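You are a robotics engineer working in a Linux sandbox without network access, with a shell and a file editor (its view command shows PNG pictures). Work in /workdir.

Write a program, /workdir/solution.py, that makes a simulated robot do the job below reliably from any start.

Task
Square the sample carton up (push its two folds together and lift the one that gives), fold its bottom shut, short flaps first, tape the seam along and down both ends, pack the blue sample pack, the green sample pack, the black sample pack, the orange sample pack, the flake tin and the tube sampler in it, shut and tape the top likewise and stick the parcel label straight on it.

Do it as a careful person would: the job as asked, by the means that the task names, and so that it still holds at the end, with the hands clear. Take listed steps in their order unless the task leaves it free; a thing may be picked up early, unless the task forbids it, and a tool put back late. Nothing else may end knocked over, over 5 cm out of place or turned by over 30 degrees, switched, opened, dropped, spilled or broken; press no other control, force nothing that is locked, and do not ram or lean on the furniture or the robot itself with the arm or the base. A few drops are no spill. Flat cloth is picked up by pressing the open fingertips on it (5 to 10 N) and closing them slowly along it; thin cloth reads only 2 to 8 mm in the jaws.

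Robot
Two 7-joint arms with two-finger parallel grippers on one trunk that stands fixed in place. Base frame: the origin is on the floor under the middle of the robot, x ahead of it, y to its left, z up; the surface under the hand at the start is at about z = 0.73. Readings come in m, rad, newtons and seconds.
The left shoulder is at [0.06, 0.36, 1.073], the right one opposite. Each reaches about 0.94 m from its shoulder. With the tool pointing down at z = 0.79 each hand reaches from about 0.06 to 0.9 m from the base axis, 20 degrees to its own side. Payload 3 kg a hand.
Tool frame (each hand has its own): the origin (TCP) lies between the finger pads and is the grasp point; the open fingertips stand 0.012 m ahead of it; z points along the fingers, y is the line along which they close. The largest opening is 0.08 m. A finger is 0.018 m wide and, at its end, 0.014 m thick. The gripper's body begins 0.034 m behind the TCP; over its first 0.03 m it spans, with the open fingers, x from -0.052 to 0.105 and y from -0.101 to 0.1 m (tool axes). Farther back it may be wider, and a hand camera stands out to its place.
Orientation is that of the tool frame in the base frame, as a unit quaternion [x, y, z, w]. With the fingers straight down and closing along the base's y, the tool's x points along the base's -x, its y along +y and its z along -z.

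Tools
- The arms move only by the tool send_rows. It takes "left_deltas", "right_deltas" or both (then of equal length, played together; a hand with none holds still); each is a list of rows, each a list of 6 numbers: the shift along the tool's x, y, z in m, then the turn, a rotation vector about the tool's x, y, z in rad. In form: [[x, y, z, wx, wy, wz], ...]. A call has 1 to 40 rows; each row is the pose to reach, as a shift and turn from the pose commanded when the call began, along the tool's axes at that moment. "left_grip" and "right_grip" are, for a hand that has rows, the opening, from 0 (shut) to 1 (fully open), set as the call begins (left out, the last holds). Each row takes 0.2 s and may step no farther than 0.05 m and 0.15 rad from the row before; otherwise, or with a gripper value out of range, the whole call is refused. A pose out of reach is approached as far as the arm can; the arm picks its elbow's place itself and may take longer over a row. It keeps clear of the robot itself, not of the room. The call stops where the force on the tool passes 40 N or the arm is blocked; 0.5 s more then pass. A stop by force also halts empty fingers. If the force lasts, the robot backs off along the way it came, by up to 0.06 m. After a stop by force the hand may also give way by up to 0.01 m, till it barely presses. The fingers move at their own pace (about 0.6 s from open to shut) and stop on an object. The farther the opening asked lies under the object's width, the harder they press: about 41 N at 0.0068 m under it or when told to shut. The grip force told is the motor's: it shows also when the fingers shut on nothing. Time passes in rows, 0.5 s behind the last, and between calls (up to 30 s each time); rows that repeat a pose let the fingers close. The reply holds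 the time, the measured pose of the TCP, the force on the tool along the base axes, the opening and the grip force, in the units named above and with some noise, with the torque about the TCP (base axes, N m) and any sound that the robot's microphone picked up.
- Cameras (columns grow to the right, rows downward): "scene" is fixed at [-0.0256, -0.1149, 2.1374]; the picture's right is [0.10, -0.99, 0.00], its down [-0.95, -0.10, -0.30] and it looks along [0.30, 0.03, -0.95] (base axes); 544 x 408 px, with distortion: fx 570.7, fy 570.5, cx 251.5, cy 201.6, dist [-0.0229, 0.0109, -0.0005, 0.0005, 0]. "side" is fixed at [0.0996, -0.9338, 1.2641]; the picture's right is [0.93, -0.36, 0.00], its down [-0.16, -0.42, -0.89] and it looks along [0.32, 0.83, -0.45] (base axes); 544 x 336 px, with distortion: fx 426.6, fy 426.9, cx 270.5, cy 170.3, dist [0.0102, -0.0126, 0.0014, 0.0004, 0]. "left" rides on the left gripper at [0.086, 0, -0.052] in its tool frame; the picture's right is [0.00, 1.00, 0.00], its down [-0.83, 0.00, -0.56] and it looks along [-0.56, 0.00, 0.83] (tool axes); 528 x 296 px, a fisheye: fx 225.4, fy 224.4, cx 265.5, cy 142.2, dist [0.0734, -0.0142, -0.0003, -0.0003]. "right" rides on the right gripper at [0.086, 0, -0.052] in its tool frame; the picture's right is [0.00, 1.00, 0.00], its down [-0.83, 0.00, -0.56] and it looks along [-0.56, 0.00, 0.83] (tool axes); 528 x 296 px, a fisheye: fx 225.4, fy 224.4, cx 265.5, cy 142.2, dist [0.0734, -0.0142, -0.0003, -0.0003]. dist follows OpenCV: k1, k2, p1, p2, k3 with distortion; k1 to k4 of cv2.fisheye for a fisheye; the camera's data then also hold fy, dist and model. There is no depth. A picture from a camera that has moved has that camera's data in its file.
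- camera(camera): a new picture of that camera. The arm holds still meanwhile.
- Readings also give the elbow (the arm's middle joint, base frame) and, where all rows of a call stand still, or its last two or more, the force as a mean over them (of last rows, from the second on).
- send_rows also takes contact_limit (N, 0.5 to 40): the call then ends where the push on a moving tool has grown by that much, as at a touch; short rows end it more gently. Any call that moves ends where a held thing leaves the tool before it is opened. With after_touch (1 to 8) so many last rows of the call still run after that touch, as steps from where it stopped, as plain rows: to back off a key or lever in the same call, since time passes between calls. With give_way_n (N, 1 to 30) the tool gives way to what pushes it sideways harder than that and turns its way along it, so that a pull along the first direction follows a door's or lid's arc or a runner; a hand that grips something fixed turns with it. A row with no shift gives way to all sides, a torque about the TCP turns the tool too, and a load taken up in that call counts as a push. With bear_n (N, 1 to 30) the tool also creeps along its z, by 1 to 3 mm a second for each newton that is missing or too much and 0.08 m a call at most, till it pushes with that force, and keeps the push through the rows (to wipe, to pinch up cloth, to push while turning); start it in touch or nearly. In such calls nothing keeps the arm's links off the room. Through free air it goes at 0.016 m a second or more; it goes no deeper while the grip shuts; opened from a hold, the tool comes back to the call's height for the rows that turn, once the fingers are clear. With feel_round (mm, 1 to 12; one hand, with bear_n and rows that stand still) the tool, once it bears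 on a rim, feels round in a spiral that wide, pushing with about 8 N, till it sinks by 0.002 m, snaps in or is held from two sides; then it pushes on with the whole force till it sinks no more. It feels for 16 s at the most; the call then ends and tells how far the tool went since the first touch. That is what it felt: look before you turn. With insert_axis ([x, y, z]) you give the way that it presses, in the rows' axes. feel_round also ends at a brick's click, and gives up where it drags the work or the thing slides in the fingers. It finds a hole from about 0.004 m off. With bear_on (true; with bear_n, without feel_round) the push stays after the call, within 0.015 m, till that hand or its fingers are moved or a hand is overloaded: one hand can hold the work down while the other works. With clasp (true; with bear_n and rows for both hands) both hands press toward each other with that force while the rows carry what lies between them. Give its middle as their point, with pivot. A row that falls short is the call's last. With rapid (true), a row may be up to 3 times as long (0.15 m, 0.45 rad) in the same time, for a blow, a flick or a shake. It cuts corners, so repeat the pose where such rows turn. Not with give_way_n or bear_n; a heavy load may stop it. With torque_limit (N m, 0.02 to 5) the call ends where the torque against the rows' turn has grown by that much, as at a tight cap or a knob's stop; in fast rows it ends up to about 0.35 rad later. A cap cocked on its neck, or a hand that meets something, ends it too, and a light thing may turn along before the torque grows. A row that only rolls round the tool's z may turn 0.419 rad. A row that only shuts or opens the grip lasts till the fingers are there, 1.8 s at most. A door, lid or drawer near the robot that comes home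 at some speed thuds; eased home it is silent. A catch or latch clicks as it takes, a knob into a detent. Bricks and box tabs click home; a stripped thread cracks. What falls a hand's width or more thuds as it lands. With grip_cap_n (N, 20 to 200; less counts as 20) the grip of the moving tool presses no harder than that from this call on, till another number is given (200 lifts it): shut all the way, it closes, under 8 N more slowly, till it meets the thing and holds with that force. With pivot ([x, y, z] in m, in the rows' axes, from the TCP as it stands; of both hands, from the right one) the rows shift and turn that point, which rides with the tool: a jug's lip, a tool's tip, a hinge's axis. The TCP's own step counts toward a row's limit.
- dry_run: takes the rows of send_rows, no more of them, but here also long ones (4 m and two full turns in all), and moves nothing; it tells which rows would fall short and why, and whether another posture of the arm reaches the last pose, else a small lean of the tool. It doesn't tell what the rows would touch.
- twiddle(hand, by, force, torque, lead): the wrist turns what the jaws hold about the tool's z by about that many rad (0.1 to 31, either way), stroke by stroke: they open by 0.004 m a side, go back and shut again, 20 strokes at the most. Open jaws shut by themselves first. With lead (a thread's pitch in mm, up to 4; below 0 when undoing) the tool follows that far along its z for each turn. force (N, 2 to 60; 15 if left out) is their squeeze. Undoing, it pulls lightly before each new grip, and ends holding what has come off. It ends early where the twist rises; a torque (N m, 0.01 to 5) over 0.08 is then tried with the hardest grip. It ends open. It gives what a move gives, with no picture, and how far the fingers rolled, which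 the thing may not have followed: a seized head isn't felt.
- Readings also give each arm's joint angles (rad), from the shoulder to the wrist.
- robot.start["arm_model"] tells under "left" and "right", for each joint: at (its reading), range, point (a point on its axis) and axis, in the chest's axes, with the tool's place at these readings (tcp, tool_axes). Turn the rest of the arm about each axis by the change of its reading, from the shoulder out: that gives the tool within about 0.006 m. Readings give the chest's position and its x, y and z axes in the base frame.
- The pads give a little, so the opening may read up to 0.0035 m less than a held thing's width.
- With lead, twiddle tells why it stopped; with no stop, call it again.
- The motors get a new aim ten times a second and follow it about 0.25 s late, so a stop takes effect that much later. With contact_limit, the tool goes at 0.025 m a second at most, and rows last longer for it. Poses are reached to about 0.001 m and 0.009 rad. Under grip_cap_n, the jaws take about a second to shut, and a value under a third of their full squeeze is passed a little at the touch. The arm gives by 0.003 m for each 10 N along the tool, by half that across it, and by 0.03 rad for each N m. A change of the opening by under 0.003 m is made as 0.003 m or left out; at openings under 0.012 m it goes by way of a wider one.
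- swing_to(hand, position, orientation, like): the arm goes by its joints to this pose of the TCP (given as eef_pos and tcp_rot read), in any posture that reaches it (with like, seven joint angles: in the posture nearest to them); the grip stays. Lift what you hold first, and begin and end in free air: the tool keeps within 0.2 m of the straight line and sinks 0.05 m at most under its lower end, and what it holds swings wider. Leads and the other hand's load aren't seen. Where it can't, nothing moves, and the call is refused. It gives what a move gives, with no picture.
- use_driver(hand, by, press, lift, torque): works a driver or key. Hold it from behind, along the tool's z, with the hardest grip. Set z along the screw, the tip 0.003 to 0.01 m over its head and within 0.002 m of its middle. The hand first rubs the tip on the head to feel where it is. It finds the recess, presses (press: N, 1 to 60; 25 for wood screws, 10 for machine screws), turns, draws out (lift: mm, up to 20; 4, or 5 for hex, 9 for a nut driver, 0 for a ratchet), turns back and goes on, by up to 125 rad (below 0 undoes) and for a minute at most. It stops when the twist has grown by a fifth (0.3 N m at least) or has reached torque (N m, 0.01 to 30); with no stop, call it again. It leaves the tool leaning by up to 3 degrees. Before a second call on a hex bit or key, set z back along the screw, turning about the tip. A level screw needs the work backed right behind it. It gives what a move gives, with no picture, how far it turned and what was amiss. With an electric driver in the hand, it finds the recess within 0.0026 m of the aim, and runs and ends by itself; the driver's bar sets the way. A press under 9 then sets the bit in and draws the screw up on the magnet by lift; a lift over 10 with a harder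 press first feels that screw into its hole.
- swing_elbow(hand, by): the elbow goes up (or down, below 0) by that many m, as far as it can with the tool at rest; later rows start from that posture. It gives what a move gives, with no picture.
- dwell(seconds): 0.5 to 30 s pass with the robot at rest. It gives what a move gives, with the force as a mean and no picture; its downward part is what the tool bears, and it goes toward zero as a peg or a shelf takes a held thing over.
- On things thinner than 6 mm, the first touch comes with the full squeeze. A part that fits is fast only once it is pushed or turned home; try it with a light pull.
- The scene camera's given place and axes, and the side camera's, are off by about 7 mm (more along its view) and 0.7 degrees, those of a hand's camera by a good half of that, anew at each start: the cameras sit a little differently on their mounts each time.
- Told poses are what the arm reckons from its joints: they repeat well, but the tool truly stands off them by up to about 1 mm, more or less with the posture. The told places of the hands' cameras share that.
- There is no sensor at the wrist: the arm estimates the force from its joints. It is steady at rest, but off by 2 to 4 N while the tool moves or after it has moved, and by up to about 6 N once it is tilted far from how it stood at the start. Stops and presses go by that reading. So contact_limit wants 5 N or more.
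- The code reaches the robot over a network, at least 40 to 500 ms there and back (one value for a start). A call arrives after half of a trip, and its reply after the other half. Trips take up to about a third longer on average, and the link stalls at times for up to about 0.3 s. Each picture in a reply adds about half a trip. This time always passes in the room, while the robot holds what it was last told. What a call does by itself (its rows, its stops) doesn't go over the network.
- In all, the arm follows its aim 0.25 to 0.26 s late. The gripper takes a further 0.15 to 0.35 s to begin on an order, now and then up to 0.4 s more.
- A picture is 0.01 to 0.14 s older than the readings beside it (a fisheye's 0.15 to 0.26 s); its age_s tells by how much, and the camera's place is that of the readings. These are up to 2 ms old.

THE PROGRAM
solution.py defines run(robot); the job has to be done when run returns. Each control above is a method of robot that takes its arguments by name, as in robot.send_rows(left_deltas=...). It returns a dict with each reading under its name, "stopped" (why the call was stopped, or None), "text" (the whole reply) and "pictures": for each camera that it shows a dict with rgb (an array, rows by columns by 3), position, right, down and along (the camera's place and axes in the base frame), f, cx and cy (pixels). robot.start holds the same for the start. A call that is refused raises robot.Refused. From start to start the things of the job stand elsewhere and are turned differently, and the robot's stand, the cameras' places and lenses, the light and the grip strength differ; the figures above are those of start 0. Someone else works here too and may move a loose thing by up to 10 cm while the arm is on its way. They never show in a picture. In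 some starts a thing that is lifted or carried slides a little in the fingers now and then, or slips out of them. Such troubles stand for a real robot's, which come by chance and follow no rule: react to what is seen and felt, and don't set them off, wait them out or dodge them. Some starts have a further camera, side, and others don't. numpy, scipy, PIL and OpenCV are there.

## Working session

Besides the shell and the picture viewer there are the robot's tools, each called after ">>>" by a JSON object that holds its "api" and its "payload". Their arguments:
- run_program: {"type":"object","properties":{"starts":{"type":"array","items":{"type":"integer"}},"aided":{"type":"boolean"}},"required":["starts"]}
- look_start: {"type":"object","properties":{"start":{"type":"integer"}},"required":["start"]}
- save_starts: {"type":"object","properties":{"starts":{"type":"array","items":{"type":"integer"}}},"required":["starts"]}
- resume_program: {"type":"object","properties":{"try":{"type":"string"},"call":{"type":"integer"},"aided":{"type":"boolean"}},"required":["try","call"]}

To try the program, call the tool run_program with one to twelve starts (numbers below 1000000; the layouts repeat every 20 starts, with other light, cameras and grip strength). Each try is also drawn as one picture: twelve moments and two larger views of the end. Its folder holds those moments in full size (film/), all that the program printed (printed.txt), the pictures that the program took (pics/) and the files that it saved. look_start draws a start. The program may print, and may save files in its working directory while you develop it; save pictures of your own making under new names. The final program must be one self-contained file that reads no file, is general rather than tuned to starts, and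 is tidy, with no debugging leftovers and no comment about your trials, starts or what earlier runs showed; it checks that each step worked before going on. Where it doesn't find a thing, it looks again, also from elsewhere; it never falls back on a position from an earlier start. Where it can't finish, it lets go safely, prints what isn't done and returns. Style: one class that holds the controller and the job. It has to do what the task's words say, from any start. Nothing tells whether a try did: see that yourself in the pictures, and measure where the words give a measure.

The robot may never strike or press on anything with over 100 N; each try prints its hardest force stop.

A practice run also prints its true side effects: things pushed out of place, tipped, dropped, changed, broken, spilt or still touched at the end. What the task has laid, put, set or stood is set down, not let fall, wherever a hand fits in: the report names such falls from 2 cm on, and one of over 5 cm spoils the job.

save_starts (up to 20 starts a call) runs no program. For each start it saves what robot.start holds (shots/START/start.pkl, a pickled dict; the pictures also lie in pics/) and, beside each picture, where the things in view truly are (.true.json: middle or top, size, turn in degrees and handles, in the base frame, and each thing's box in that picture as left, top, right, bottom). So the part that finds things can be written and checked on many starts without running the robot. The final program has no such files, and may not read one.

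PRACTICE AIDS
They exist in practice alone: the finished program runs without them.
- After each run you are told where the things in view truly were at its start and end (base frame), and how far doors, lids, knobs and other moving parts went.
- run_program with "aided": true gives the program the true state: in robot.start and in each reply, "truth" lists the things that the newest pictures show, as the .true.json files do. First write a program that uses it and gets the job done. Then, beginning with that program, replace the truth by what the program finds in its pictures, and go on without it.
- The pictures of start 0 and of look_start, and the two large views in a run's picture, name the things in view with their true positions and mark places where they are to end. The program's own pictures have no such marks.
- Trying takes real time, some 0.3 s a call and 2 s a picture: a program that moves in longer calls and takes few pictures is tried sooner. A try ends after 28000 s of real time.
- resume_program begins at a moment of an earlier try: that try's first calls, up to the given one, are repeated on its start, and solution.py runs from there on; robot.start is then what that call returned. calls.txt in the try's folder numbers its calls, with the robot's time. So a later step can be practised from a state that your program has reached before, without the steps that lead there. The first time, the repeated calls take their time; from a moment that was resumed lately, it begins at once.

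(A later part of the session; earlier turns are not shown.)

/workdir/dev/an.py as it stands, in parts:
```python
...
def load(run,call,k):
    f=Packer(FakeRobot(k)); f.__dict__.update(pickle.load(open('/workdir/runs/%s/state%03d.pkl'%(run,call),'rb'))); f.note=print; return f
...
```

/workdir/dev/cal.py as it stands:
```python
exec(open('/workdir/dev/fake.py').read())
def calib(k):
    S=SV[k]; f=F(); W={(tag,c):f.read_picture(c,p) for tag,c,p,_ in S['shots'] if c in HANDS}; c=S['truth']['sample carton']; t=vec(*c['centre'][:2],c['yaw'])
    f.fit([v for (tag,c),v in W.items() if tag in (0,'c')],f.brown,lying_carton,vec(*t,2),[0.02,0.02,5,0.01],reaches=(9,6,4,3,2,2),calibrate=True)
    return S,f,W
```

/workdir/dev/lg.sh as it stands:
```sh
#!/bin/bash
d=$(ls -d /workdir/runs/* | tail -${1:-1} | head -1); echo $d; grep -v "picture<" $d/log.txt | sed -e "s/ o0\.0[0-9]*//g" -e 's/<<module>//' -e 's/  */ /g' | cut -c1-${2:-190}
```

```bash
cd /workdir; dev/lg.sh 1 260 | grep -v "elbow\|^rank" | tail -75; cat runs/068_start6/printed.txt | tail
```

```text
confirm [ 0.4316 -0.1359 13.9231 90.2019 -60.5583 -55.0025 -62.567 -56.2651] 0.84
#211 494s lay_goods<pack_one<pack l p[ 0.4532 -0.1313 0.8304] F[-0.8 0.4 0.2] 
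 T pack3+1=0.026,-0.000,0.821,y0,t24
#212 498s lay_goods<pack_one<pack l p[ 0.465 -0.1279 0.771 ] F[-1.9 -0.3 1. ] 
 T pack1+1=0.038,-0.000,0.761,y0,t24
short [0.0009 0.0001 0.0007]
#213 500s squeeze<lay_goods<pack_one l p[ 0.465 -0.128 0.7709] F[-1.9 -0.3 1.2] 
 T pack0+1=0.045,0.000,0.749,y1,t0
#214 502s lay_goods<pack_one<pack l p[ 0.4463 -0.1325 0.9836] F[-0.9 -0.2 -1.1] 
#215 503s glide<approach<over_stack l p[ 0.4463 -0.1326 0.9836] F[-1. 0. -0.1] 
confirm [ 0.4311 -0.1354 13.8035 90.1945 -60.061 -54.8184 -63.6027 -56.3048] 0.708
blue sample pack [ 0.4754 -0.1222 103.8838] 0.972 0.955 0.517
packed True
#217 506s glide<approach<take_goods l p[0.4359 0.1649 0.8959] F[0.4 0. 0.3] 
 T pack0+1=0.045,-0.000,0.749,y1,t0
green sample pack [ 0.4365 0.1693 89.1848] 0.906 0.726 0.44
#219 508s take_goods<pack_one<pack l p[0.4364 0.1642 0.7956] F[-1.3 0.3 -0.5] 
#220 510s take_goods<pack_one<pack l p[0.4361 0.1647 0.7636] F[-2. -0.2 0.3] 
#221 512s squeeze<grip_gently<take_goods l p[0.4361 0.1647 0.7637] F[-1.9 -0.2 0.2] 
#222 514s squeeze<grip_gently<take_goods l p[0.4361 0.1647 0.7637] F[-1.9 -0.4 0.1] 
#223 515s squeeze<grip_gently<take_goods l p[0.4361 0.1648 0.7636] F[-2. -0.3 0. ] 
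#224 516s take_goods<pack_one<pack l p[0.4362 0.1644 0.7853] F[-2.1 -0.4 -1.2] 
#225 518s take_goods<pack_one<pack l p[0.4371 0.1646 0.9853] F[-1.7 0.4 -1.3] 
#226 521s glide<approach<over_stack l p[ 0.4216 -0.1393 0.9818] F[-2.5 1.8 0.9] 
 T pack10-1=-0.015,0.001,0.969,y0,t20
 T pack10-1=-0.015,0.001,0.968,y0,t20
confirm [ 0.4291 -0.1366 13.9484 90.1947 -60.061 -54.657 -62.4534 -55.502 ] 0.928
#228 523s lay_goods<pack_one<pack l p[ 0.413 -0.1414 0.8295] F[-0.5 1. 0.3] 
 T pack0+1=0.047,0.000,0.749,y1,t0 pack3-1=-0.021,0.002,0.816,y0,t20
#229 526s lay_goods<pack_one<pack l p[ 0.4011 -0.1436 0.7692] F[-2.1 0. 0.1] 
 T pack0-1=-0.034,0.002,0.756,y0,t20
short [0.0007 0.0003 0.0001]
#230 528s squeeze<lay_goods<pack_one l p[ 0.4011 -0.1436 0.7693] F[-1.3 0.6 0.2] 
 T pack0+1=0.054,0.001,0.749,y2,t0 pack0-1=-0.038,0.002,0.749,y0,t0
#231 531s lay_goods<pack_one<pack l p[ 0.4179 -0.1399 0.9829] F[-0.4 -0.3 -0.1] 
#232 532s glide<approach<over_stack l p[ 0.4177 -0.1399 0.9826] F[-0.2 -0.3 0.3] 
confirm [ 0.4299 -0.1366 14.1128 90.1923 -57.9954 -54.5915 -62.1836 -53.7082] 0.832
green sample pack [ 0.3886 -0.1422 103.9064] 0.578 0.727 0.256
packed False
#234 535s glide<approach<take_goods l p[0.5258 0.1647 0.895 ] F[-2.4 0.2 0.7] 
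 T pack0+1=0.053,0.001,0.749,y2,t0 pack0-1=-0.039,0.002,0.749,y-0,t0
black sample pack [ 0.5241 0.17 89.0923] 0.944 0.952 0.492
#236 537s take_goods<pack_one<pack l p[0.5236 0.1662 0.7952] F[-1.8 -0.8 0. ] 
#237 539s take_goods<pack_one<pack l p[0.5241 0.1656 0.7638] F[-1.9 0.6 0.2] 
#238 541s squeeze<grip_gently<take_goods l p[0.5241 0.1655 0.7638] F[-1.7 0.5 0.1] 
#239 542s squeeze<grip_gently<take_goods l p[0.5241 0.1655 0.7638] F[-1.8 0.4 0.1] 
#240 544s squeeze<grip_gently<take_goods l p[0.5241 0.1656 0.7637] F[-1.8 0.5 0. ] 
#241 545s take_goods<pack_one<pack l p[0.5239 0.166 0.7854] F[-1.3 0.5 -0.4] 
#242 547s take_goods<pack_one<pack l p[0.5238 0.1647 0.9849] F[-1.1 -0.8 -0.3] 
#243 550s glide<approach<over_stack l p[ 0.4434 -0.1333 0.9828] F[-0.6 0. -0.3] 
 T pack10+1=0.021,0.001,0.967,y-0,t24
confirm [ 0.4323 -0.1349 13.9058 90.19 -57.9954 -56.3123 -63.4371 -53.6999] 0.824
#245 552s lay_goods<pack_one<pack l p[ 0.4529 -0.1297 0.8529] F[-2.2 0.3 -0.5] 
 T pack0+1=0.050,-0.000,0.749,y2,t0 pack0-1=-0.041,0.001,0.749,y0,t0 pack4+1=0.028,0.001,0.837,y0,t24
#246 555s lay_goods<pack_one<pack l p[ 0.4646 -0.1277 0.7937] F[-1.6 -2.3 1. ] 
 T in=[0.432,-0.137,0.738] pack0+1=0.050,-0.001,0.752,y0,t12 pack1+1=0.040,0.000,0.778,y0,t24
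short [-0.0002 -0.0007 0.0004]
#247 557s squeeze<lay_goods<pack_one l p[ 0.4651 -0.1263 0.7927] F[-0.8 -0.9 -0.8] 
 T c=[0.413,-0.058,0.782],14.0,90 in=[0.433,-0.137,0.738] pack0+1=0.053,-0.001,0.749,y0,t0 pack0-1=-0.040,0.002,0.749,y0,t0 pack1+1=0.047,0.002,0.772,y0,t0
#248 560s lay_goods<pack_one<pack l p[ 0.4477 -0.1313 0.9841] F[-2.1 0.3 0.4] 
#249 560s glide<approach<over_stack l p[ 0.4477 -0.1314 0.9838] F[-2.2 0.3 0.4] 
confirm [ 0.4323 -0.1347 13.8633 90.1851 -59.1487 -55.3337 -63.6661 -53.6933] 0.726
black sample pack [ 0.477 -0.1192 102.4869] 0.852 0.9 0.564
packed True
#251 563s glide<approach<take_goods l p[0.6109 0.1642 0.8965] F[-1.3 0.5 0.9] 
 T pack0-1=-0.040,0.001,0.749,y0,t0 pack1+1=0.046,0.002,0.772,y0,t0
orange sample pack [ 0.6117 0.1693 89.4074] 0.915 0.839 0.483
#253 565s take_goods<pack_one<pack l p[0.6121 0.1654 0.7945] F[-1.8 0.3 0.8] 
#254 567s take_goods<pack_one<pack l p[0.6125 0.1654 0.7635] F[-0.9 0.7 0. ] 
#255 569s squeeze<grip_gently<take_goods l p[0.6125 0.1654 0.7634] F[-1.1 0.3 1. ] 
#256 571s squeeze<grip_gently<take_goods l p[0.6125 0.1654 0.7634] F[-1. 0.1 0.9] 
#257 573s squeeze<grip_gently<take_goods l p[0.6125 0.1654 0.7634] F[-1.1 0.3 0.9] 
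#258 574s take_goods<pack_one<pack l p[0.6127 0.1658 0.7848] F[-1.1 0.7 -1.8] 
#259 576s take_goods<pack_one<pack l p[0.6113 0.165 0.985 ] F[-2.4 0. -0.5] heard: thud / stopped in row 7 (left hand): the held thing left the tool; the commanded pose is now the measured one
FAILED RuntimeError('stopped in row 7 (left hand): the held thing left the tool; the commanded pose is now the measured one')
FAILED in pack() RuntimeError('stopped in row 7 (left hand): the held thing left the tool; the commanded pose is now the measured one') [('pack', 1394), ('pack_one', 1383), ('take_goods', 1341), ('move', 571)]
```

```bash
cd /workdir; cat dev/e26.py; cat dev/e25.py | head -60; cat shots/6/pics/*scene*.true.json | head -c 3500
```

```text
def run(robot):
    b=B(robot)
    o=V(0.456,-0.124,0.9138); e=V(np.cos(np.radians(49)),np.sin(np.radians(49)),0); n=np.cross(Z,e); E=np.c_[e,n,Z]
    def lab(tag):
        b.pic('left',tag); t=b.T('parcel label'); print(tag,t and ((V(*t['centre'])-o)@E,t['yaw'],t['tilt'],np.array(t['foot_top_z'])-o[2]),(b.force('right')@E).round(1),b.last['right_opening'])
    b.swing('left',o+n*0.17+Z*0.09,lean(n,40,n)); b.grip('left',1,n=1)
    ph=np.radians(60); R=frame(e*np.cos(ph)-Z*np.sin(ph),x=n); end=o+e*0.057+n*0.042
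    def at(deg,r=0.094,dz=0): t=np.radians(deg); return tcp(end+r*(-e*np.cos(t)+Z*np.sin(t))+Z*dz,R)
    b.go('right',b.pose('right')[0]+Z*0.12); b.go('right',*at(66,dz=0.03),hold=4); lab('a')
    b.go('right',*at(66,dz=-0.002),step=0.006,hold=2); lab('b')
    b.way('right',[at(55),at(45),at(35)],step=0.008,hold=2); lab('c')
    b.way('right',[at(25),at(15),at(6,0.092)],step=0.008,hold=2); lab('d')
    b.go('right',b.cmd['right'][0]+Z*0.004,grip=0.15,hold=4); lab('e')
    b.go('right',b.cmd['right'][0]-e*0.03+Z*0.003,step=0.004,hold=2); lab('f')
    b.go('right',b.cmd['right'][0]-e*0.02+Z*0.05,step=0.006,hold=2); lab('g')
def run(robot):
    b=B(robot)
    def lab(tag,name=None):
        b.pic('side',name or 'tmp'); t=b.T('parcel label'); print(tag,t and {k:v for k,v in t.items() if k not in('name','box')},b.force('right'),b.last['right_opening'])
    tip=V(0.49,-0.57,0.805); R=frame(V(np.cos(1.0),0,-np.sin(1.0)),x=Y)
    b.go('right',*tcp(tip-R[:,2]*0.04,R),grip=0.7,hold=2); b.go('right',*tcp(tip,R),step=0.01,hold=2); b.pic('right','h0')
    b.grip('right',0,n=6); lab('shut','s0'); b.pic('right','h1')
    b.go('right',*tcp(tip+V(-0.005,0,0.03),R),step=0.005,hold=2); lab('up3','s1')
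    b.go('right',*tcp(tip+V(0.0,0,0.07),R),step=0.005,hold=2); lab('up7','s2')
    b.go('right',*tcp(tip+V(0.0,0,0.15),R),step=0.01,hold=2); lab('up15','s3'); b.pic('right','h2')
{"time_s": 0.0, "things": [{"name": "sample carton", "centre": [0.462, -0.043, 0.732], "size": [0.23, 0.101, 0.004], "yaw": -86.0, "tilt": 0, "foot_top_z": [0.73, 0.733]}, {"name": "sample pack", "centre": [0.351, 0.16, 0.752], "size": [0.056, 0.103, 0.023], "yaw": 0.0, "tilt": 0, "foot_top_z": [0.741, 0.764], "box": [134, 243, 182, 278]}, {"name": "sample carton inside", "top": [0.417, -0.046, 0.813], "size": [0.218, 0.148], "yaw": -86.0}, {"name": "sample pack", "centre": [0.439, 0.16, 0.752], "size": [0.056, 0.103, 0.023], "yaw": 0.0, "tilt": 0, "foot_top_z": [0.741, 0.764], "box": [125, 209, 171, 244]}, {"name": "sample pack", "centre": [0.527, 0.16, 0.752], "size": [0.056, 0.103, 0.023], "yaw": 0.0, "tilt": 0, "foot_top_z": [0.741, 0.764], "box": [114, 177, 161, 211]}, {"name": "sample pack", "centre": [0.615, 0.16, 0.752], "size": [0.056, 0.103, 0.023], "yaw": 0.0, "tilt": 0, "foot_top_z": [0.741, 0.764], "box": [105, 146, 151, 180]}, {"name": "flake tin", "centre": [0.402, 0.282, 0.753], "size": [0.056, 0.08, 0.024], "yaw": -90.0, "tilt": 0, "foot_top_z": [0.741, 0.765], "box": [90, 237, 122, 275]}, {"name": "tube sampler", "centre": [0.552, 0.282, 0.757], "size": [0.045, 0.106, 0.033], "yaw": -90.0, "tilt": 0, "foot_top_z": [0.741, 0.774], "box": [77, 177, 105, 223]}, {"name": "parcel label", "centre": [0.527, -0.57, 0.805], "size": [0.076, 0.114, 0.0], "yaw": -89.0, "tilt": 0, "foot_top_z": [0.804, 0.806], "box": [388, 73, 426, 106]}, {"name": "sample board", "centre": [0.482, 0.212, 0.735], "size": [0.22, 0.33, 0.011], "yaw": -90.0, "tilt": 0, "foot_top_z": [0.73, 0.741], "box": [67, 146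, 185, 293]}, {"name": "sample carton back top flap", "centre": [0.564, -0.196, 0.741], "handles": [[0.596, -0.194, 0.741]], "moves": "turns", "axis": [-0.07, 1.0, 0.0], "pivot": [0.524, -0.199, 0.741], "now": 0.1, "shut_open": [90.0, 0.0], "box": [219, 117, 306, 168]}, {"name": "sample carton back wall", "centre": [0.473, -0.202, 0.741], "moves": "turns", "axis": [-1.0, -0.07, 0.0], "pivot": [0.481, -0.317, 0.739], "now": 178.0, "shut_open": [90.0, 0.0], "box": [230, 138, 327, 205]}, {"name": "red tape gun", "centre": [0.509, -0.404, 0.759], "size": [0.307, 0.125, 0.058], "yaw": -8.0, "tilt": 0, "foot_top_z": [0.73, 0.788], "handles": [[0.414, -0.408, 0.759]], "box": [327, 70, 372, 188]}, {"name": "sample carton right wall", "centre": [0.475, -0.237, 0.735], "moves": "turns", "axis": [-1.0, -0.07, 0.0], "pivot": [0.47, -0.157, 0.733], "now": 2.0, "shut_open": [90.0, 0.0]}, {"name": "muslin", "centre": [0.663, 0.44, 0.752], "corners": [[0.734, 0.41, 0.755], [0.755, 0.491, 0.731], [0.535, 0.469, 0.733], [0.602, 0.368, 0.733]], "top_z": 0.797, "own_corners": [[0.67, 0.476, 0.731], [0.763, 0.472, 0.75], [0.599, 0.44, 0.772], [0.529, 0.456, 0.735]], "lies_open": 0.2, "box": [-5, 147, 49, 185]}, {"name": "sample carton back bottom flap", "centre": [0.382, -0.209, 0.741], "handles": [[0.352, -0.248, 0.741]], "moves": "turns", "axis": [0.07, -1.0, 0.0], "pivot": [0.422, -0.206, 0.741], "now": 0.1, "shut_open": [90.0, 0.0], "box": [246, 171, 338, 233]}]}
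```

```bash
cd /workdir; cat dev/an.py dev/shot.py; ls runs | head -80 | tr '\n' ' '; grep -l "h0" runs/0[23]*/solution.py; ls shots | tr '\n' ' '
```

```text
exec(open('/workdir/dev/pl.py').read())
names=['g0','g1','g2']+['h%d'%i for i in range(len(HAND_BALLS)-3)]+['a%d'%i for i in range(len(ARM_BALLS))]+['upper','elbow']
def explain(f,plan):
    tr={}; rooms={}
    for h in plan:
        room,post,t=f.rate(h,[plan[h]]); tr[h]=t[:,0]; rooms[h]=room[0]
    out=[]
    if len(tr)==2:
        for i,(l,r) in enumerate(zip(tr['left'],tr['right'])):
            g=np.linalg.norm(l[:,None]-r[None],axis=2)-BARE-BARE[:,None]; a,b=np.unravel_index(g.argmin(),g.shape)
            out.append('%d:%s-%s %.0f'%(i,names[a],names[b],g.min()*1000))
    return {h:round(v,2) for h,v in rooms.items()},out
def load(run,call,k):
    f=Packer(FakeRobot(k)); f.__dict__.update(pickle.load(open('/workdir/runs/%s/state%03d.pkl'%(run,call),'rb'))); f.note=print; return f
def detail(f,plan):
    for h,way in plan.items():
        room,post,t=f.rate(h,[way]); q=post; s=[]
        for (p,a) in way:
            q,sl=f.solve(h,p[None],a[None],q,False); b=f.balls(h,q)[0]; g=f.clearance(b)-BARE
            s.append('%.2f/%s%.0f'%(sl[0],names[g.argmin()],g.min()*1000))
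        print('  ',h,round(room[0],2),' '.join(s))
    print('  ',explain(f,plan)[1])
exec(open('/workdir/dev/an.py').read())
def shot(f,run,n):
    s=pickle.load(open('/workdir/runs/%s/shot%03d.pkl'%(run,n),'rb')); f.mount=s['mount']; f.table_hue=dict(s['hue'])
    for h in HANDS: f.reading[h+'_opening']=s['opening'][h]
    return f.read_picture(s['name'],s['pic']),{t['name']:t for t in s['truth'] or []}
def draw(f,view,blocks=None,sc=2,col=(0,255,255),im=None):
    if im is None: im=cv2.resize(view['rgb'][...,::-1],None,fx=sc,fy=sc,interpolation=cv2.INTER_CUBIC)
    if blocks is not None:
      for u,v in f.outline_points(view,blocks,None,0.003)[2]:
        u,v=int(round((u+.5)*sc-.5)),int(round((v+.5)*sc-.5))
        if 0<=u<im.shape[1] and 0<=v<im.shape[0]: im[v,u]=col
    return im
002_start0 003_start6 004_start6 005_start6 006_start6 007_start0 008_start0 009_start0 010_start9 011_start6 012_start6 013_start6 014_start6 015_start6 016_start6 017_start6 018_start6 019_start6 020_start6 021_start6 022_start6 023_start6 024_start6 025_start6 026_start6 027_start6 028_start6 029_start6 030_start6 031_start6 032_start6 033_start0 033_start9 034_start12 034_start13 034_start17 034_start4 034_start5 034_start8 035_start6 036_start6 037_start6 038_start6 039_start6 040_start6 041_start6 042_start6 043_start6 044_start6 045_start6 046_start6 047_start6 048_start6 049_start6 050_start6 051_start6 052_start6 053_start6 054_start6 055_start6 056_start6 057_start6 058_start6 059_start6 060_start6 061_start6 062_start6 063_start6 064_start6 065_start6 066_start6 067_start6 068_start6 runs/021_start6/solution.py
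runs/022_start6/solution.py
runs/030_start6/solution.py
runs/031_start6/solution.py
0 1 10 11 12 13 14 15 16 17 18 19 2 3 4 5 6 7 8 9 
```

```bash
cd /workdir; cat dev/an7.py dev/an8.py; python3 - <<'E'
import json,glob
for k in range(20):
    try: T=json.load(open(glob.glob('shots/%d/pics/*scene*.true.json'%k)[0]))['things']
    except Exception as e: print(k,e); continue
    d={t['name']:t for t in T}
    print(k,*[ '%s %s %s|'%(n[-7:],d[n]['centre'],d[n].get('yaw')) for n in ('sample carton','red tape gun','parcel label','sample board') if n in d], [n for n in d if 'carton' not in n and n not in('sample pack','flake tin','tube sampler','parcel label','sample board','red tape gun')])
E
```

```text
exec(open('/workdir/dev/an.py').read())
import sys
for k in map(int,sys.argv[1:]):
    f=fake2(k); print('=',k); t=time.time()
    lying=f.lying.copy(); lying[:2]+=heading(lying[2])[:2]*0.05; lying[3]=90
    f.choose_place(partial(station_stages,lying),range(15,70,5)); t1=time.time()
    f.choose_place(turning_stages,(0,-10,10)); f.choose_place(packing_stages,range(15,65,10),0.35); print('   t %.0f %.0f'%(t1-t,time.time()-t1))
    sys.stdout.flush()
exec(open('/workdir/dev/cal.py').read())
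F.note=lambda s,*a: setattr(s,'last',a)
for k in SV:
    S,f,W=calib(k); T=[t for t in S['shots'] if t[0]==3 and t[1]=='left'][0][3]
    tr=[t for t in T if t['name'] in('sample pack','flake tin','tube sampler')]
    b=S['truth']['sample board']; f.places={'board':vec(*b['centre'][:2],b['yaw']+90)}; f.goods={}
    out=[]; t0=time.time() if 'time' in dir() else 0
    for item in GOODS[::-1]:
        f.last=None
        p=f.goods[item[0]]=f.find_goods([W[(3,'left')]],item,f.places['board'],0.28)
        if p is None: out.append('%s NONE %s'%(item[0][:5],f.last)); continue
        t=min(tr,key=lambda t:np.hypot(*(p[:2]-t['centre'][:2])))
        out.append('%s:%s %s %.0f s%.2f/%.2f/%.2f'%(item[0][:5],t['name'][-4:],((p[:2]-t['centre'][:2])*1000).round().astype(int),wrap(p[2]-t['yaw']-90,180),*f.last[2:]))
    print(k,' | '.join(out))
    # what is found when the item is not there
    out=[]
    for item in GOODS:
        f.goods['x']=f.goods[item[0]]; f.last=None; p=f.find_goods([W[(3,'left')]],item,f.places['board'],0.28)
        out.append('(%.2f/%.2f/%.2f)'%f.last[2:] if p is None else '%s %s %.2f/%.2f/%.2f'%(item[0][:5],p.round(2),*f.last[2:]))
    print('    absent',out)
0  carton [0.381, 0.001, 0.732] -91.0| l label [0.423, -0.515, 0.805] -90.0| []
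1  carton [0.449, 0.003, 0.732] -93.0| l label [0.39, -0.509, 0.805] -98.0| ['muslin']
2  carton [0.38, 0.0, 0.732] -90.0| ape gun [0.388, -0.342, 0.759] 3.0| l label [0.447, -0.512, 0.805] -93.0| e board [0.396, 0.251, 0.735] -88.0| []
3  carton [0.492, 0.034, 0.732] -91.0| ape gun [0.495, -0.306, 0.759] 2.0| l label [0.504, -0.466, 0.805] -87.0| e board [0.479, 0.31, 0.735] -93.0| []
4  carton [0.516, -0.125, 0.732] 178.0| l label [0.439, -0.508, 0.805] -93.0| e board [0.437, 0.252, 0.735] -87.0| ['muslin']
5  carton [0.396, -0.05, 0.732] -84.0| l label [0.43, -0.56, 0.805] -88.0| ['muslin']
6  carton [0.462, -0.043, 0.732] -86.0| ape gun [0.509, -0.404, 0.759] -8.0| l label [0.527, -0.57, 0.805] -89.0| e board [0.482, 0.212, 0.735] -90.0| ['muslin']
7  carton [0.489, 0.108, 0.732] -92.0| l label [0.508, -0.407, 0.805] -93.0| e board [0.445, 0.355, 0.735] -90.0| []
8  carton [0.394, -0.003, 0.732] -78.0| l label [0.431, -0.507, 0.805] -92.0| e board [0.381, 0.272, 0.735] -91.0| []
9  carton [0.627, 0.044, 0.732] -91.0| ape gun [0.673, -0.291, 0.759] -6.0| l label [0.656, -0.461, 0.805] -94.0| []
10  carton [0.502, 0.091, 0.732] -89.0| l label [0.545, -0.42, 0.805] -91.0| e board [0.49, 0.348, 0.735] -87.0| []
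11  carton [0.441, 0.098, 0.732] -83.0| l label [0.446, -0.411, 0.805] -96.0| e board [0.43, 0.36, 0.735] -86.0| []
12  carton [0.507, 0.053, 0.732] -103.0| ape gun [0.456, -0.29, 0.759] -6.0| l label [0.509, -0.457, 0.805] -94.0| e board [0.476, 0.313, 0.735] -91.0| ['muslin']
13  carton [0.479, 0.118, 0.732] -85.0| l label [0.5, -0.42, 0.805] -90.0| e board [0.5, 0.372, 0.735] -92.0| []
14  carton [0.43, 0.05, 0.732] -90.0| l label [0.454, -0.454, 0.805] -89.0| e board [0.429, 0.298, 0.735] -88.0| ['muslin']
15  carton [0.494, 0.11, 0.732] -89.0| ape gun [0.504, -0.238, 0.759] -4.0| l label [0.498, -0.411, 0.805] -91.0| e board [0.495, 0.356, 0.735] -92.0| []
16  carton [0.538, 0.045, 0.732] -84.0| l label [0.544, -0.46, 0.805] -95.0| e board [0.535, 0.308, 0.735] -93.0| ['muslin']
17  carton [0.611, 0.047, 0.732] -71.0| ape gun [0.698, -0.286, 0.759] 0.0| l label [0.68, -0.464, 0.805] -91.0| e board [0.638, 0.312, 0.735] -88.0| []
18  carton [0.58, 0.1, 0.732] -90.0| ape gun [0.6, -0.252, 0.759] 3.0| l label [0.61, -0.413, 0.805] -85.0| e board [0.593, 0.355, 0.735] -85.0| []
19  carton [0.524, 0.113, 0.732] -86.0| l label [0.518, -0.408, 0.805] -89.0| e board [0.499, 0.373, 0.735] -89.0| []
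```

```bash
cd /workdir; ls runs/030_start6/pics runs/031_start6/pics runs/032_start6/pics runs/030_start6/*.png runs/031_start6/*.png runs/032_start6/*.png| tr '\n' ' '; cat runs/031_start6/printed.txt runs/032_start6/printed.txt | cut -c1-260; cat dev/mont.py; cat dev/e24.py | tail -15
```

```text
runs/030_start6/film.png runs/030_start6/p_h0.png runs/030_start6/p_h1.png runs/030_start6/p_h2.png runs/030_start6/p_s1.png runs/030_start6/p_s2.png runs/031_start6/film.png runs/031_start6/p_h0.png runs/031_start6/p_h1.png runs/031_start6/p_h2.png runs/031_start6/p_s0.png runs/031_start6/p_s1.png runs/031_start6/p_s2.png runs/031_start6/p_s3.png runs/032_start6/film.png runs/032_start6/p_a.png runs/032_start6/p_b.png runs/032_start6/p_c.png runs/032_start6/p_d.png runs/032_start6/p_e.png runs/032_start6/p_f.png runs/032_start6/p_g.png  runs/030_start6/pics: 373_side.json 373_side.png 384_right.json 384_right.png 386_right.json 386_right.png 387_side.json 387_side.png 389_right.json 389_right.png 390_side.json 390_side.png  runs/031_start6/pics: 391_side.json 391_side.png 394_right.json 394_right.png 396_side.json 396_side.png 397_right.json 397_right.png 399_side.json 399_side.png 401_side.json 401_side.png 404_side.json 404_side.png 405_right.json 405_right.png  runs/032_start6/pics: 406_right.json 406_right.png 411_left.json 411_left.png 413_left.json 413_left.png 415_left.json 415_left.png 417_left.json 417_left.png 419_left.json 419_left.png 421_left.json 421_left.png 424_left.json 424_left.png    ! stopped in row 2 (right hand): the force on the tool passed its limit at 40 N (the readings are from after the stop); the commanded pose is now the measured one
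shut {'centre': [0.518, -0.571, 0.835], 'size': [0.076, 0.114, 0.0], 'yaw': -89.0, 'tilt': 54, 'foot_top_z': [0.805, 0.866]} [1.1 1.6 6.7] 0.0005
up3 {'centre': [0.524, -0.57, 0.826], 'size': [0.076, 0.114, 0.0], 'yaw': -90.0, 'tilt': 16, 'foot_top_z': [0.805, 0.848]} [1.1 0.5 2.1] 0.0002
up7 {'centre': [0.52, -0.57, 0.846], 'size': [0.076, 0.114, 0.0], 'yaw': -90.0, 'tilt': 50, 'foot_top_z': [0.805, 0.887]} [0.3 0.9 1.6] 0.0002
up15 {'centre': [0.507, -0.57, 0.916], 'size': [0.076, 0.114, 0.0], 'yaw': -90.0, 'tilt': 65, 'foot_top_z': [0.865, 0.967]} [-0.9 -0.6  1. ] 0.0002
a (array([0.0362, 0.0407, 0.0802]), -41.0, 66, array([0.0292, 0.1322])) [-0.9  0.9  0. ] 0.0002
b (array([0.0383, 0.0413, 0.0502]), -41.0, 62, array([-0.0008,  0.1002])) [-0.1 -1.7 -0.2] 0.0002
c (array([0.0149, 0.0408, 0.0352]), -41.0, 39, array([-0.0008,  0.0702])) [ 0.1 -1.6  1.2] 0.0002
d (array([0.0057, 0.0407, 0.0162]), -41.0, 3, array([-0.0008,  0.0332])) [-2.5  1.4 20.6] 0.0002
e (array([0.0043, 0.0408, 0.0132]), -42.0, 0, array([-0.0008,  0.0272])) [-1.1 -0.8  1.8] 0.0122
f (array([-0.0265,  0.0472,  0.0152]), -34.0, 0, array([0.0002, 0.0302])) [-1.6 -1.2  1.3] 0.0122
g (array([-0.0329,  0.047 ,  0.0002]), -34.0, 0, array([0.0002, 0.0012])) [-1.1 -0.2  2.1] 0.0122
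import sys,cv2,numpy as np
# mont.py out cols scale files...
out,cols,sc=sys.argv[1],int(sys.argv[2]),float(sys.argv[3])
ims=[cv2.imread(f) for f in sys.argv[4:]]
ims=[cv2.resize(i,None,fx=sc,fy=sc,interpolation=cv2.INTER_CUBIC if sc>1 else cv2.INTER_AREA) for i in ims]
h=max(i.shape[0] for i in ims); w=max(i.shape[1] for i in ims)
W=np.zeros((h*((len(ims)+cols-1)//cols),w*cols,3),np.uint8)
for k,i in enumerate(ims):
    cv2.putText(i,sys.argv[4+k].split('/')[-1][:-4],(4,14),0,0.5,(0,255,255),1)
    W[k//cols*h:k//cols*h+i.shape[0],k%cols*w:k%cols*w+i.shape[1]]=i
cv2.imwrite(out,W)
def run(robot):
    b=B(robot)
    b.go('left',b.pose('left')[0]+Z*0.06); b.go('left',V(0.45,0.2,1.05))
    a=np.radians(-8); ex=V(np.cos(a),np.sin(a),0); ey=np.cross(Z,ex); H=V(0.414,-0.408,0.759)
    G0=np.column_stack([ex,ey,Z]); R=frame(-Z,x=-ex); p=H+G0@PG
    b.go('right',b.pose('right')[0]+V(0.12,0,0)); b.go('right',p+Z*0.25+X*0.05,R,turn=0.1); b.go('right',p+Z*0.012,R,step=0.03,hold=2); b.rep('above',['right'])
    b.go('right',p-Z*0.001,R,step=0.003,hold=2); b.rep('down',['right']); b.grip('right',0.7); b.go('right',p+Z*0.15)
    L=V(0.47,-0.57,0.805)
    R=frame(V(np.cos(1.0),0,-np.sin(1.0)),x=Y)
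    b.go('right',L+V(-0.02,0,0.12),frame(-Z,x=Y),grip=1); b.pic('right','h0')
    b.go('right',L+V(-0.03,0,0.06),R); b.pic('right','h1'); b.pic('side','s1'); print(b.last['right_joint angles'])
    b.go('right',L-R[:,2]*0.03,R,grip=0.5); b.pic('right','h2'); b.pic('side','s2'); print(b.T('parcel label'),b.T('red tape gun'))
```

```bash
cd /workdir; python3 dev/mont.py v/a.png 3 1.0 runs/030_start6/p_h0.png runs/030_start6/p_h1.png runs/030_start6/p_h2.png runs/031_start6/p_h0.png runs/031_start6/p_h1.png runs/031_start6/p_h2.png runs/032_start6/p_a.png runs/032_start6/p_c.png runs/032_start6/p_d.png runs/032_start6/p_e.png runs/032_start6/p_f.png runs/032_start6/p_g.png; python3 - <<'E'
import cv2
ims=[cv2.resize(cv2.imread('/workdir/runs/'+f)[100:260,150:390],None,fx=2.2,fy=2.2,interpolation=cv2.INTER_CUBIC) for f in ('030_start6/p_s1.png','030_start6/p_s2.png','031_start6/p_s0.png')]
cv2.imwrite('/workdir/v/b.png',cv2.hconcat(ims))
E
```

```text
(no output)
```

View /workdir/v/a.png

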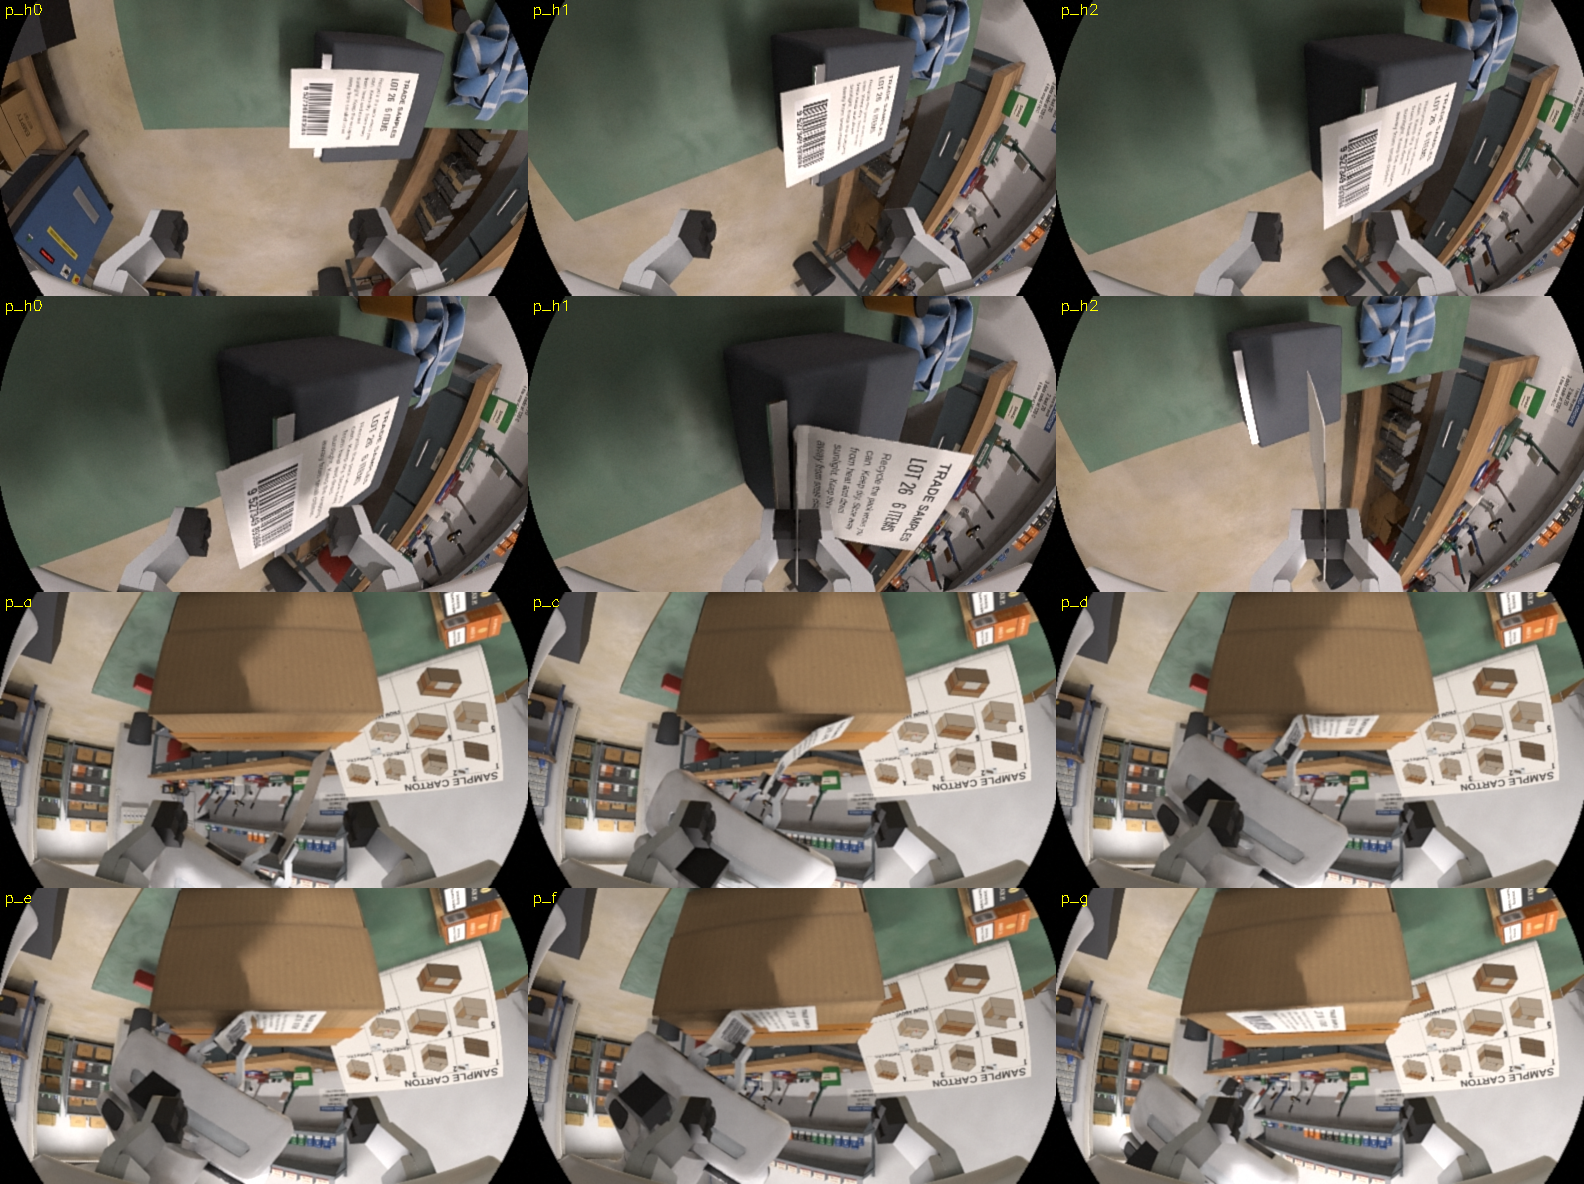

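```bash
cd /workdir; grep -v "picture<\|elbow\|^rank" runs/060_start6/log.txt | sed -e "s/ o0\.0[0-9]*//g" -e 's/<<module>//' -e 's/  */ /g' | cut -c1-170 | grep -v "^ T" | head -60; ls runs/060_start6/pics runs/063_start6/pics | grep png | tr '\n' ' '
```

```text
==== tape_seam()
#61 181s glide<park<tape_seam l p[0.419 0.4996 1.0985] F[-1. -1.2 0.2] 
#63 186s glide<approach<take_gun r p[ 0.4526 -0.4163 0.8865] F[-0.7 -1. 2.9] 
gun [ 0.544 -0.3993 -7.6541] 0.721 0.986
#65 189s take_gun<tape_seam r p[ 0.4552 -0.413 0.7566] F[-0.5 -1.6 1.3] 
#66 191s squeeze<take_gun<tape_seam r p[ 0.4551 -0.413 0.7566] F[-1.4 -2.2 0.6] 
#68 193s take_gun<tape_seam r p[ 0.4552 -0.4133 0.8067] F[ 0.7 -1.4 -2.6] 
#69 195s take_gun<tape_seam r p[ 0.4545 -0.4141 1.1062] F[-0.6 -0.8 -2.2] 
#71 199s glide<begin<look l p[0.4193 0.052 1.117 ] F[-0.4 -0.2 0.1] 
refit [ 0.4837 -0.0568 38.3628 91.092 43.6572 74.7801 47.5755 88.6284] 0.883
#73 203s glide<park<tape_seam l p[0.42 0.4989 1.1006] F[-0.2 1.4 -1.3] 
#74 207s glide<approach<tape_seam r p[0.6136 0.0469 1.2053] F[-1.8 -2.4 -3.4] 
#76 213s glide<begin<lean_on l p[ 0.4241 -0.1033 1.0305] F[ 0.1 -1.4 -1.2] 
#78 216s lean_on<tape_seam l p[ 0.423 -0.106 0.9807] F[-1.5 0.5 -1.4] 
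#79 217s lean_on<tape_seam l p[ 0.4231 -0.1058 0.9748] F[-1.7 -0.3 0.8] 
#80 219s lean_on<tape_seam l p[ 0.4229 -0.1061 0.9674] F[-0.5 -1. 3.8] 
#81 219s lean_on<tape_seam l p[ 0.4231 -0.1064 0.9605] F[-0.3 -1.5 3.5] 
#82 221s lean_on<tape_seam l p[ 0.4227 -0.1067 0.9516] F[-1.2 -1. 4.9] 
#83 222s lean_on<tape_seam l p[ 0.4229 -0.1066 0.9429] F[-0.8 -0.4 5.6] 
#84 223s lean_on<tape_seam l p[ 0.4229 -0.107 0.934 ] F[ 0. -0.6 6.3] 
#85 226s bear<lean_on<tape_seam l p[ 0.4242 -0.1084 0.9268] F[ 0.9 -0.1 21.8] 
seam [ 0.4841 -0.0601 34.5494 91.089 90. 90. 90.0001 90. ] -0.004 0.008 -0.32
seam [ 0.4831 -0.0587 37.687 91.089 90. 90. 90.0001 90. ]
#88 229s feel_roller<tape_seam r p[ 0.5831 -0.0353 1.1326] F[-2.5 -1.6 -2.5] 
#89 232s feel_roller<tape_seam r p[ 0.5833 -0.0351 1.1219] F[-2.3 -1.1 0.6] stopped in row 9 (right hand): the force on the tool changed by as much as was asked; the comm
roller 0.002
#90 234s roll<feel_roller<tape_seam r p[0.6212 0.0508 1.1344] F[-2.4 -1.2 -3.9] 
#91 235s roll<tape_seam r p[0.6224 0.0515 1.0467] F[-0.5 -2.2 -3.5] 
#92 237s roll<tape_seam r p[0.6053 0.0381 1.0472] F[ 1.2 1.6 -3.8] 
#93 239s roll<tape_seam r p[0.6024 0.0359 1.1014] F[ 2.2 1. -3.4] heard: rip, rip
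#94 243s roll<tape_seam r p[0.5769 0.0158 1.1197] F[-0.9 -0.2 -2.2] heard: rip
#95 246s roll<tape_seam r p[ 0.5177 -0.0289 1.1189] F[0. 0.2 5.2] heard: rip
#96 248s stand_back<tape_seam l p[ 0.3729 -0.0436 0.9955] F[ 0.3 0. -0.7] 
#97 248s glide<rise<park l p[ 0.3726 -0.0441 1.0697] F[-0.9 -1.1 -1.6] 
#98 252s glide<park<stand_back l p[0.4184 0.4999 1.0996] F[-0.3 -1.3 -0.4] 
#100 262s roll<tape_seam r p[ 0.3353 -0.1707 1.0792] F[-0.7 -1.4 4.1] heard: rip, rip, rip, rip, rip, rip
#101 264s roll<tape_seam r p[ 0.3116 -0.1886 1.0743] F[-2.7 -1.9 5.6] heard: rip
#102 267s glide<begin<lean_on l p[0.5143 0.0163 1.0294] F[ 0.2 0.4 -1.4] 
#103 269s lean_on<tape_seam l p[0.5143 0.0155 0.9629] F[ 0.1 -0.7 -0.2] 
#104 270s lean_on<tape_seam l p[0.5141 0.0161 0.9308] F[-0.2 -2.3 -0.9] 
#105 273s bear<lean_on<tape_seam l p[0.5152 0.0154 0.9282] F[-1.3 -0.7 21.7] 
#106 276s roll<tape_seam r p[ 0.281 -0.2119 1.0661] F[-3.8 -2.7 3.4] heard: rip
#107 279s roll<tape_seam r p[ 0.266 -0.2239 1.0403] F[-2.3 -1.5 -3.7] 
#108 281s roll<tape_seam r p[ 0.2738 -0.2183 1.044 ] F[-6.9 -5. -3.8] heard: rip
#109 283s roll<tape_seam r p[ 0.2833 -0.2109 1.0016] F[-7.9 -5.1 -2.5] heard: rip
#110 284s roll<tape_seam r p[ 0.298 -0.1997 1.0149] F[-8.3 -5.8 -0.7] heard: snap
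#111 286s roll<tape_seam r p[ 0.2734 -0.2184 1.0234] F[-1. -2.1 -3. ] 
#112 288s roll<tape_seam r p[ 0.2888 -0.2065 1.1852] F[-3.5 -1.4 -4. ] 
#114 289s stand_back<tape_seam l p[0.4653 0.0781 0.9958] F[ 0.7 -1.5 -1.8] 
#115 290s glide<rise<park l p[0.4651 0.078 1.0686] F[ 1.2 -0.9 -1. ] 
#116 293s glide<park<stand_back l p[0.4192 0.5001 1.0998] F[-0.9 0.5 1. ] 
#117 297s glide<approach<put_gun_back r p[ 0.4528 -0.4139 1.1041] F[-1. -2.3 -3.1] 
#118 300s put_gun_back<tape_seam r p[ 0.4536 -0.4145 0.7821] F[-1.7 -1.4 -2.4] 
#119 302s put_gun_back<tape_seam r p[ 0.4545 -0.4141 0.7576] F[-0.8 0.5 -0.5] stopped in row 7 (right hand): the force on the tool changed by as much as was asked; the co
#120 304s squeeze<put_gun_back<tape_seam r p[ 0.4543 -0.4146 0.7573] F[-0.5 -0.5 2.7] 
#121 306s put_gun_back<tape_seam r p[ 0.4565 -0.4142 0.8874] F[-1. -1.3 1.2] 
==== turn_over()
#122 312s glide<approach<work_astride l p[ 0.5521 -0.0058 1.0218] F[-1.7 1. 0.6] r p[ 0.418 -0.1149 1.0252] F[-1.4 0.2 1.2] 
#123 314s work_astride<turn_over l p[ 0.553 -0.0046 0.9387] F[0. 0.3 0.3] r p[ 0.4135 -0.1119 0.9389] F[1.4 0.1 1.8] 
#124 315s work_astride<turn_over l p[ 0.5531 -0.0051 0.9274] F[-2.9 0.3 8. ] r p[ 0.4141 -0.112 0.9274] F[-0.9 -3.5 10.7] 
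086_right.png 090_right.png 094_right.png 097_right.png 100_left.png 116_left.png 117_right.png 147_right.png 166_left.png 167_right.png 181_left.png 182_right.png 184_right.png 187_left.png 188_right.png 197_left.png 198_right.png 210_left.png 211_right.png 
```

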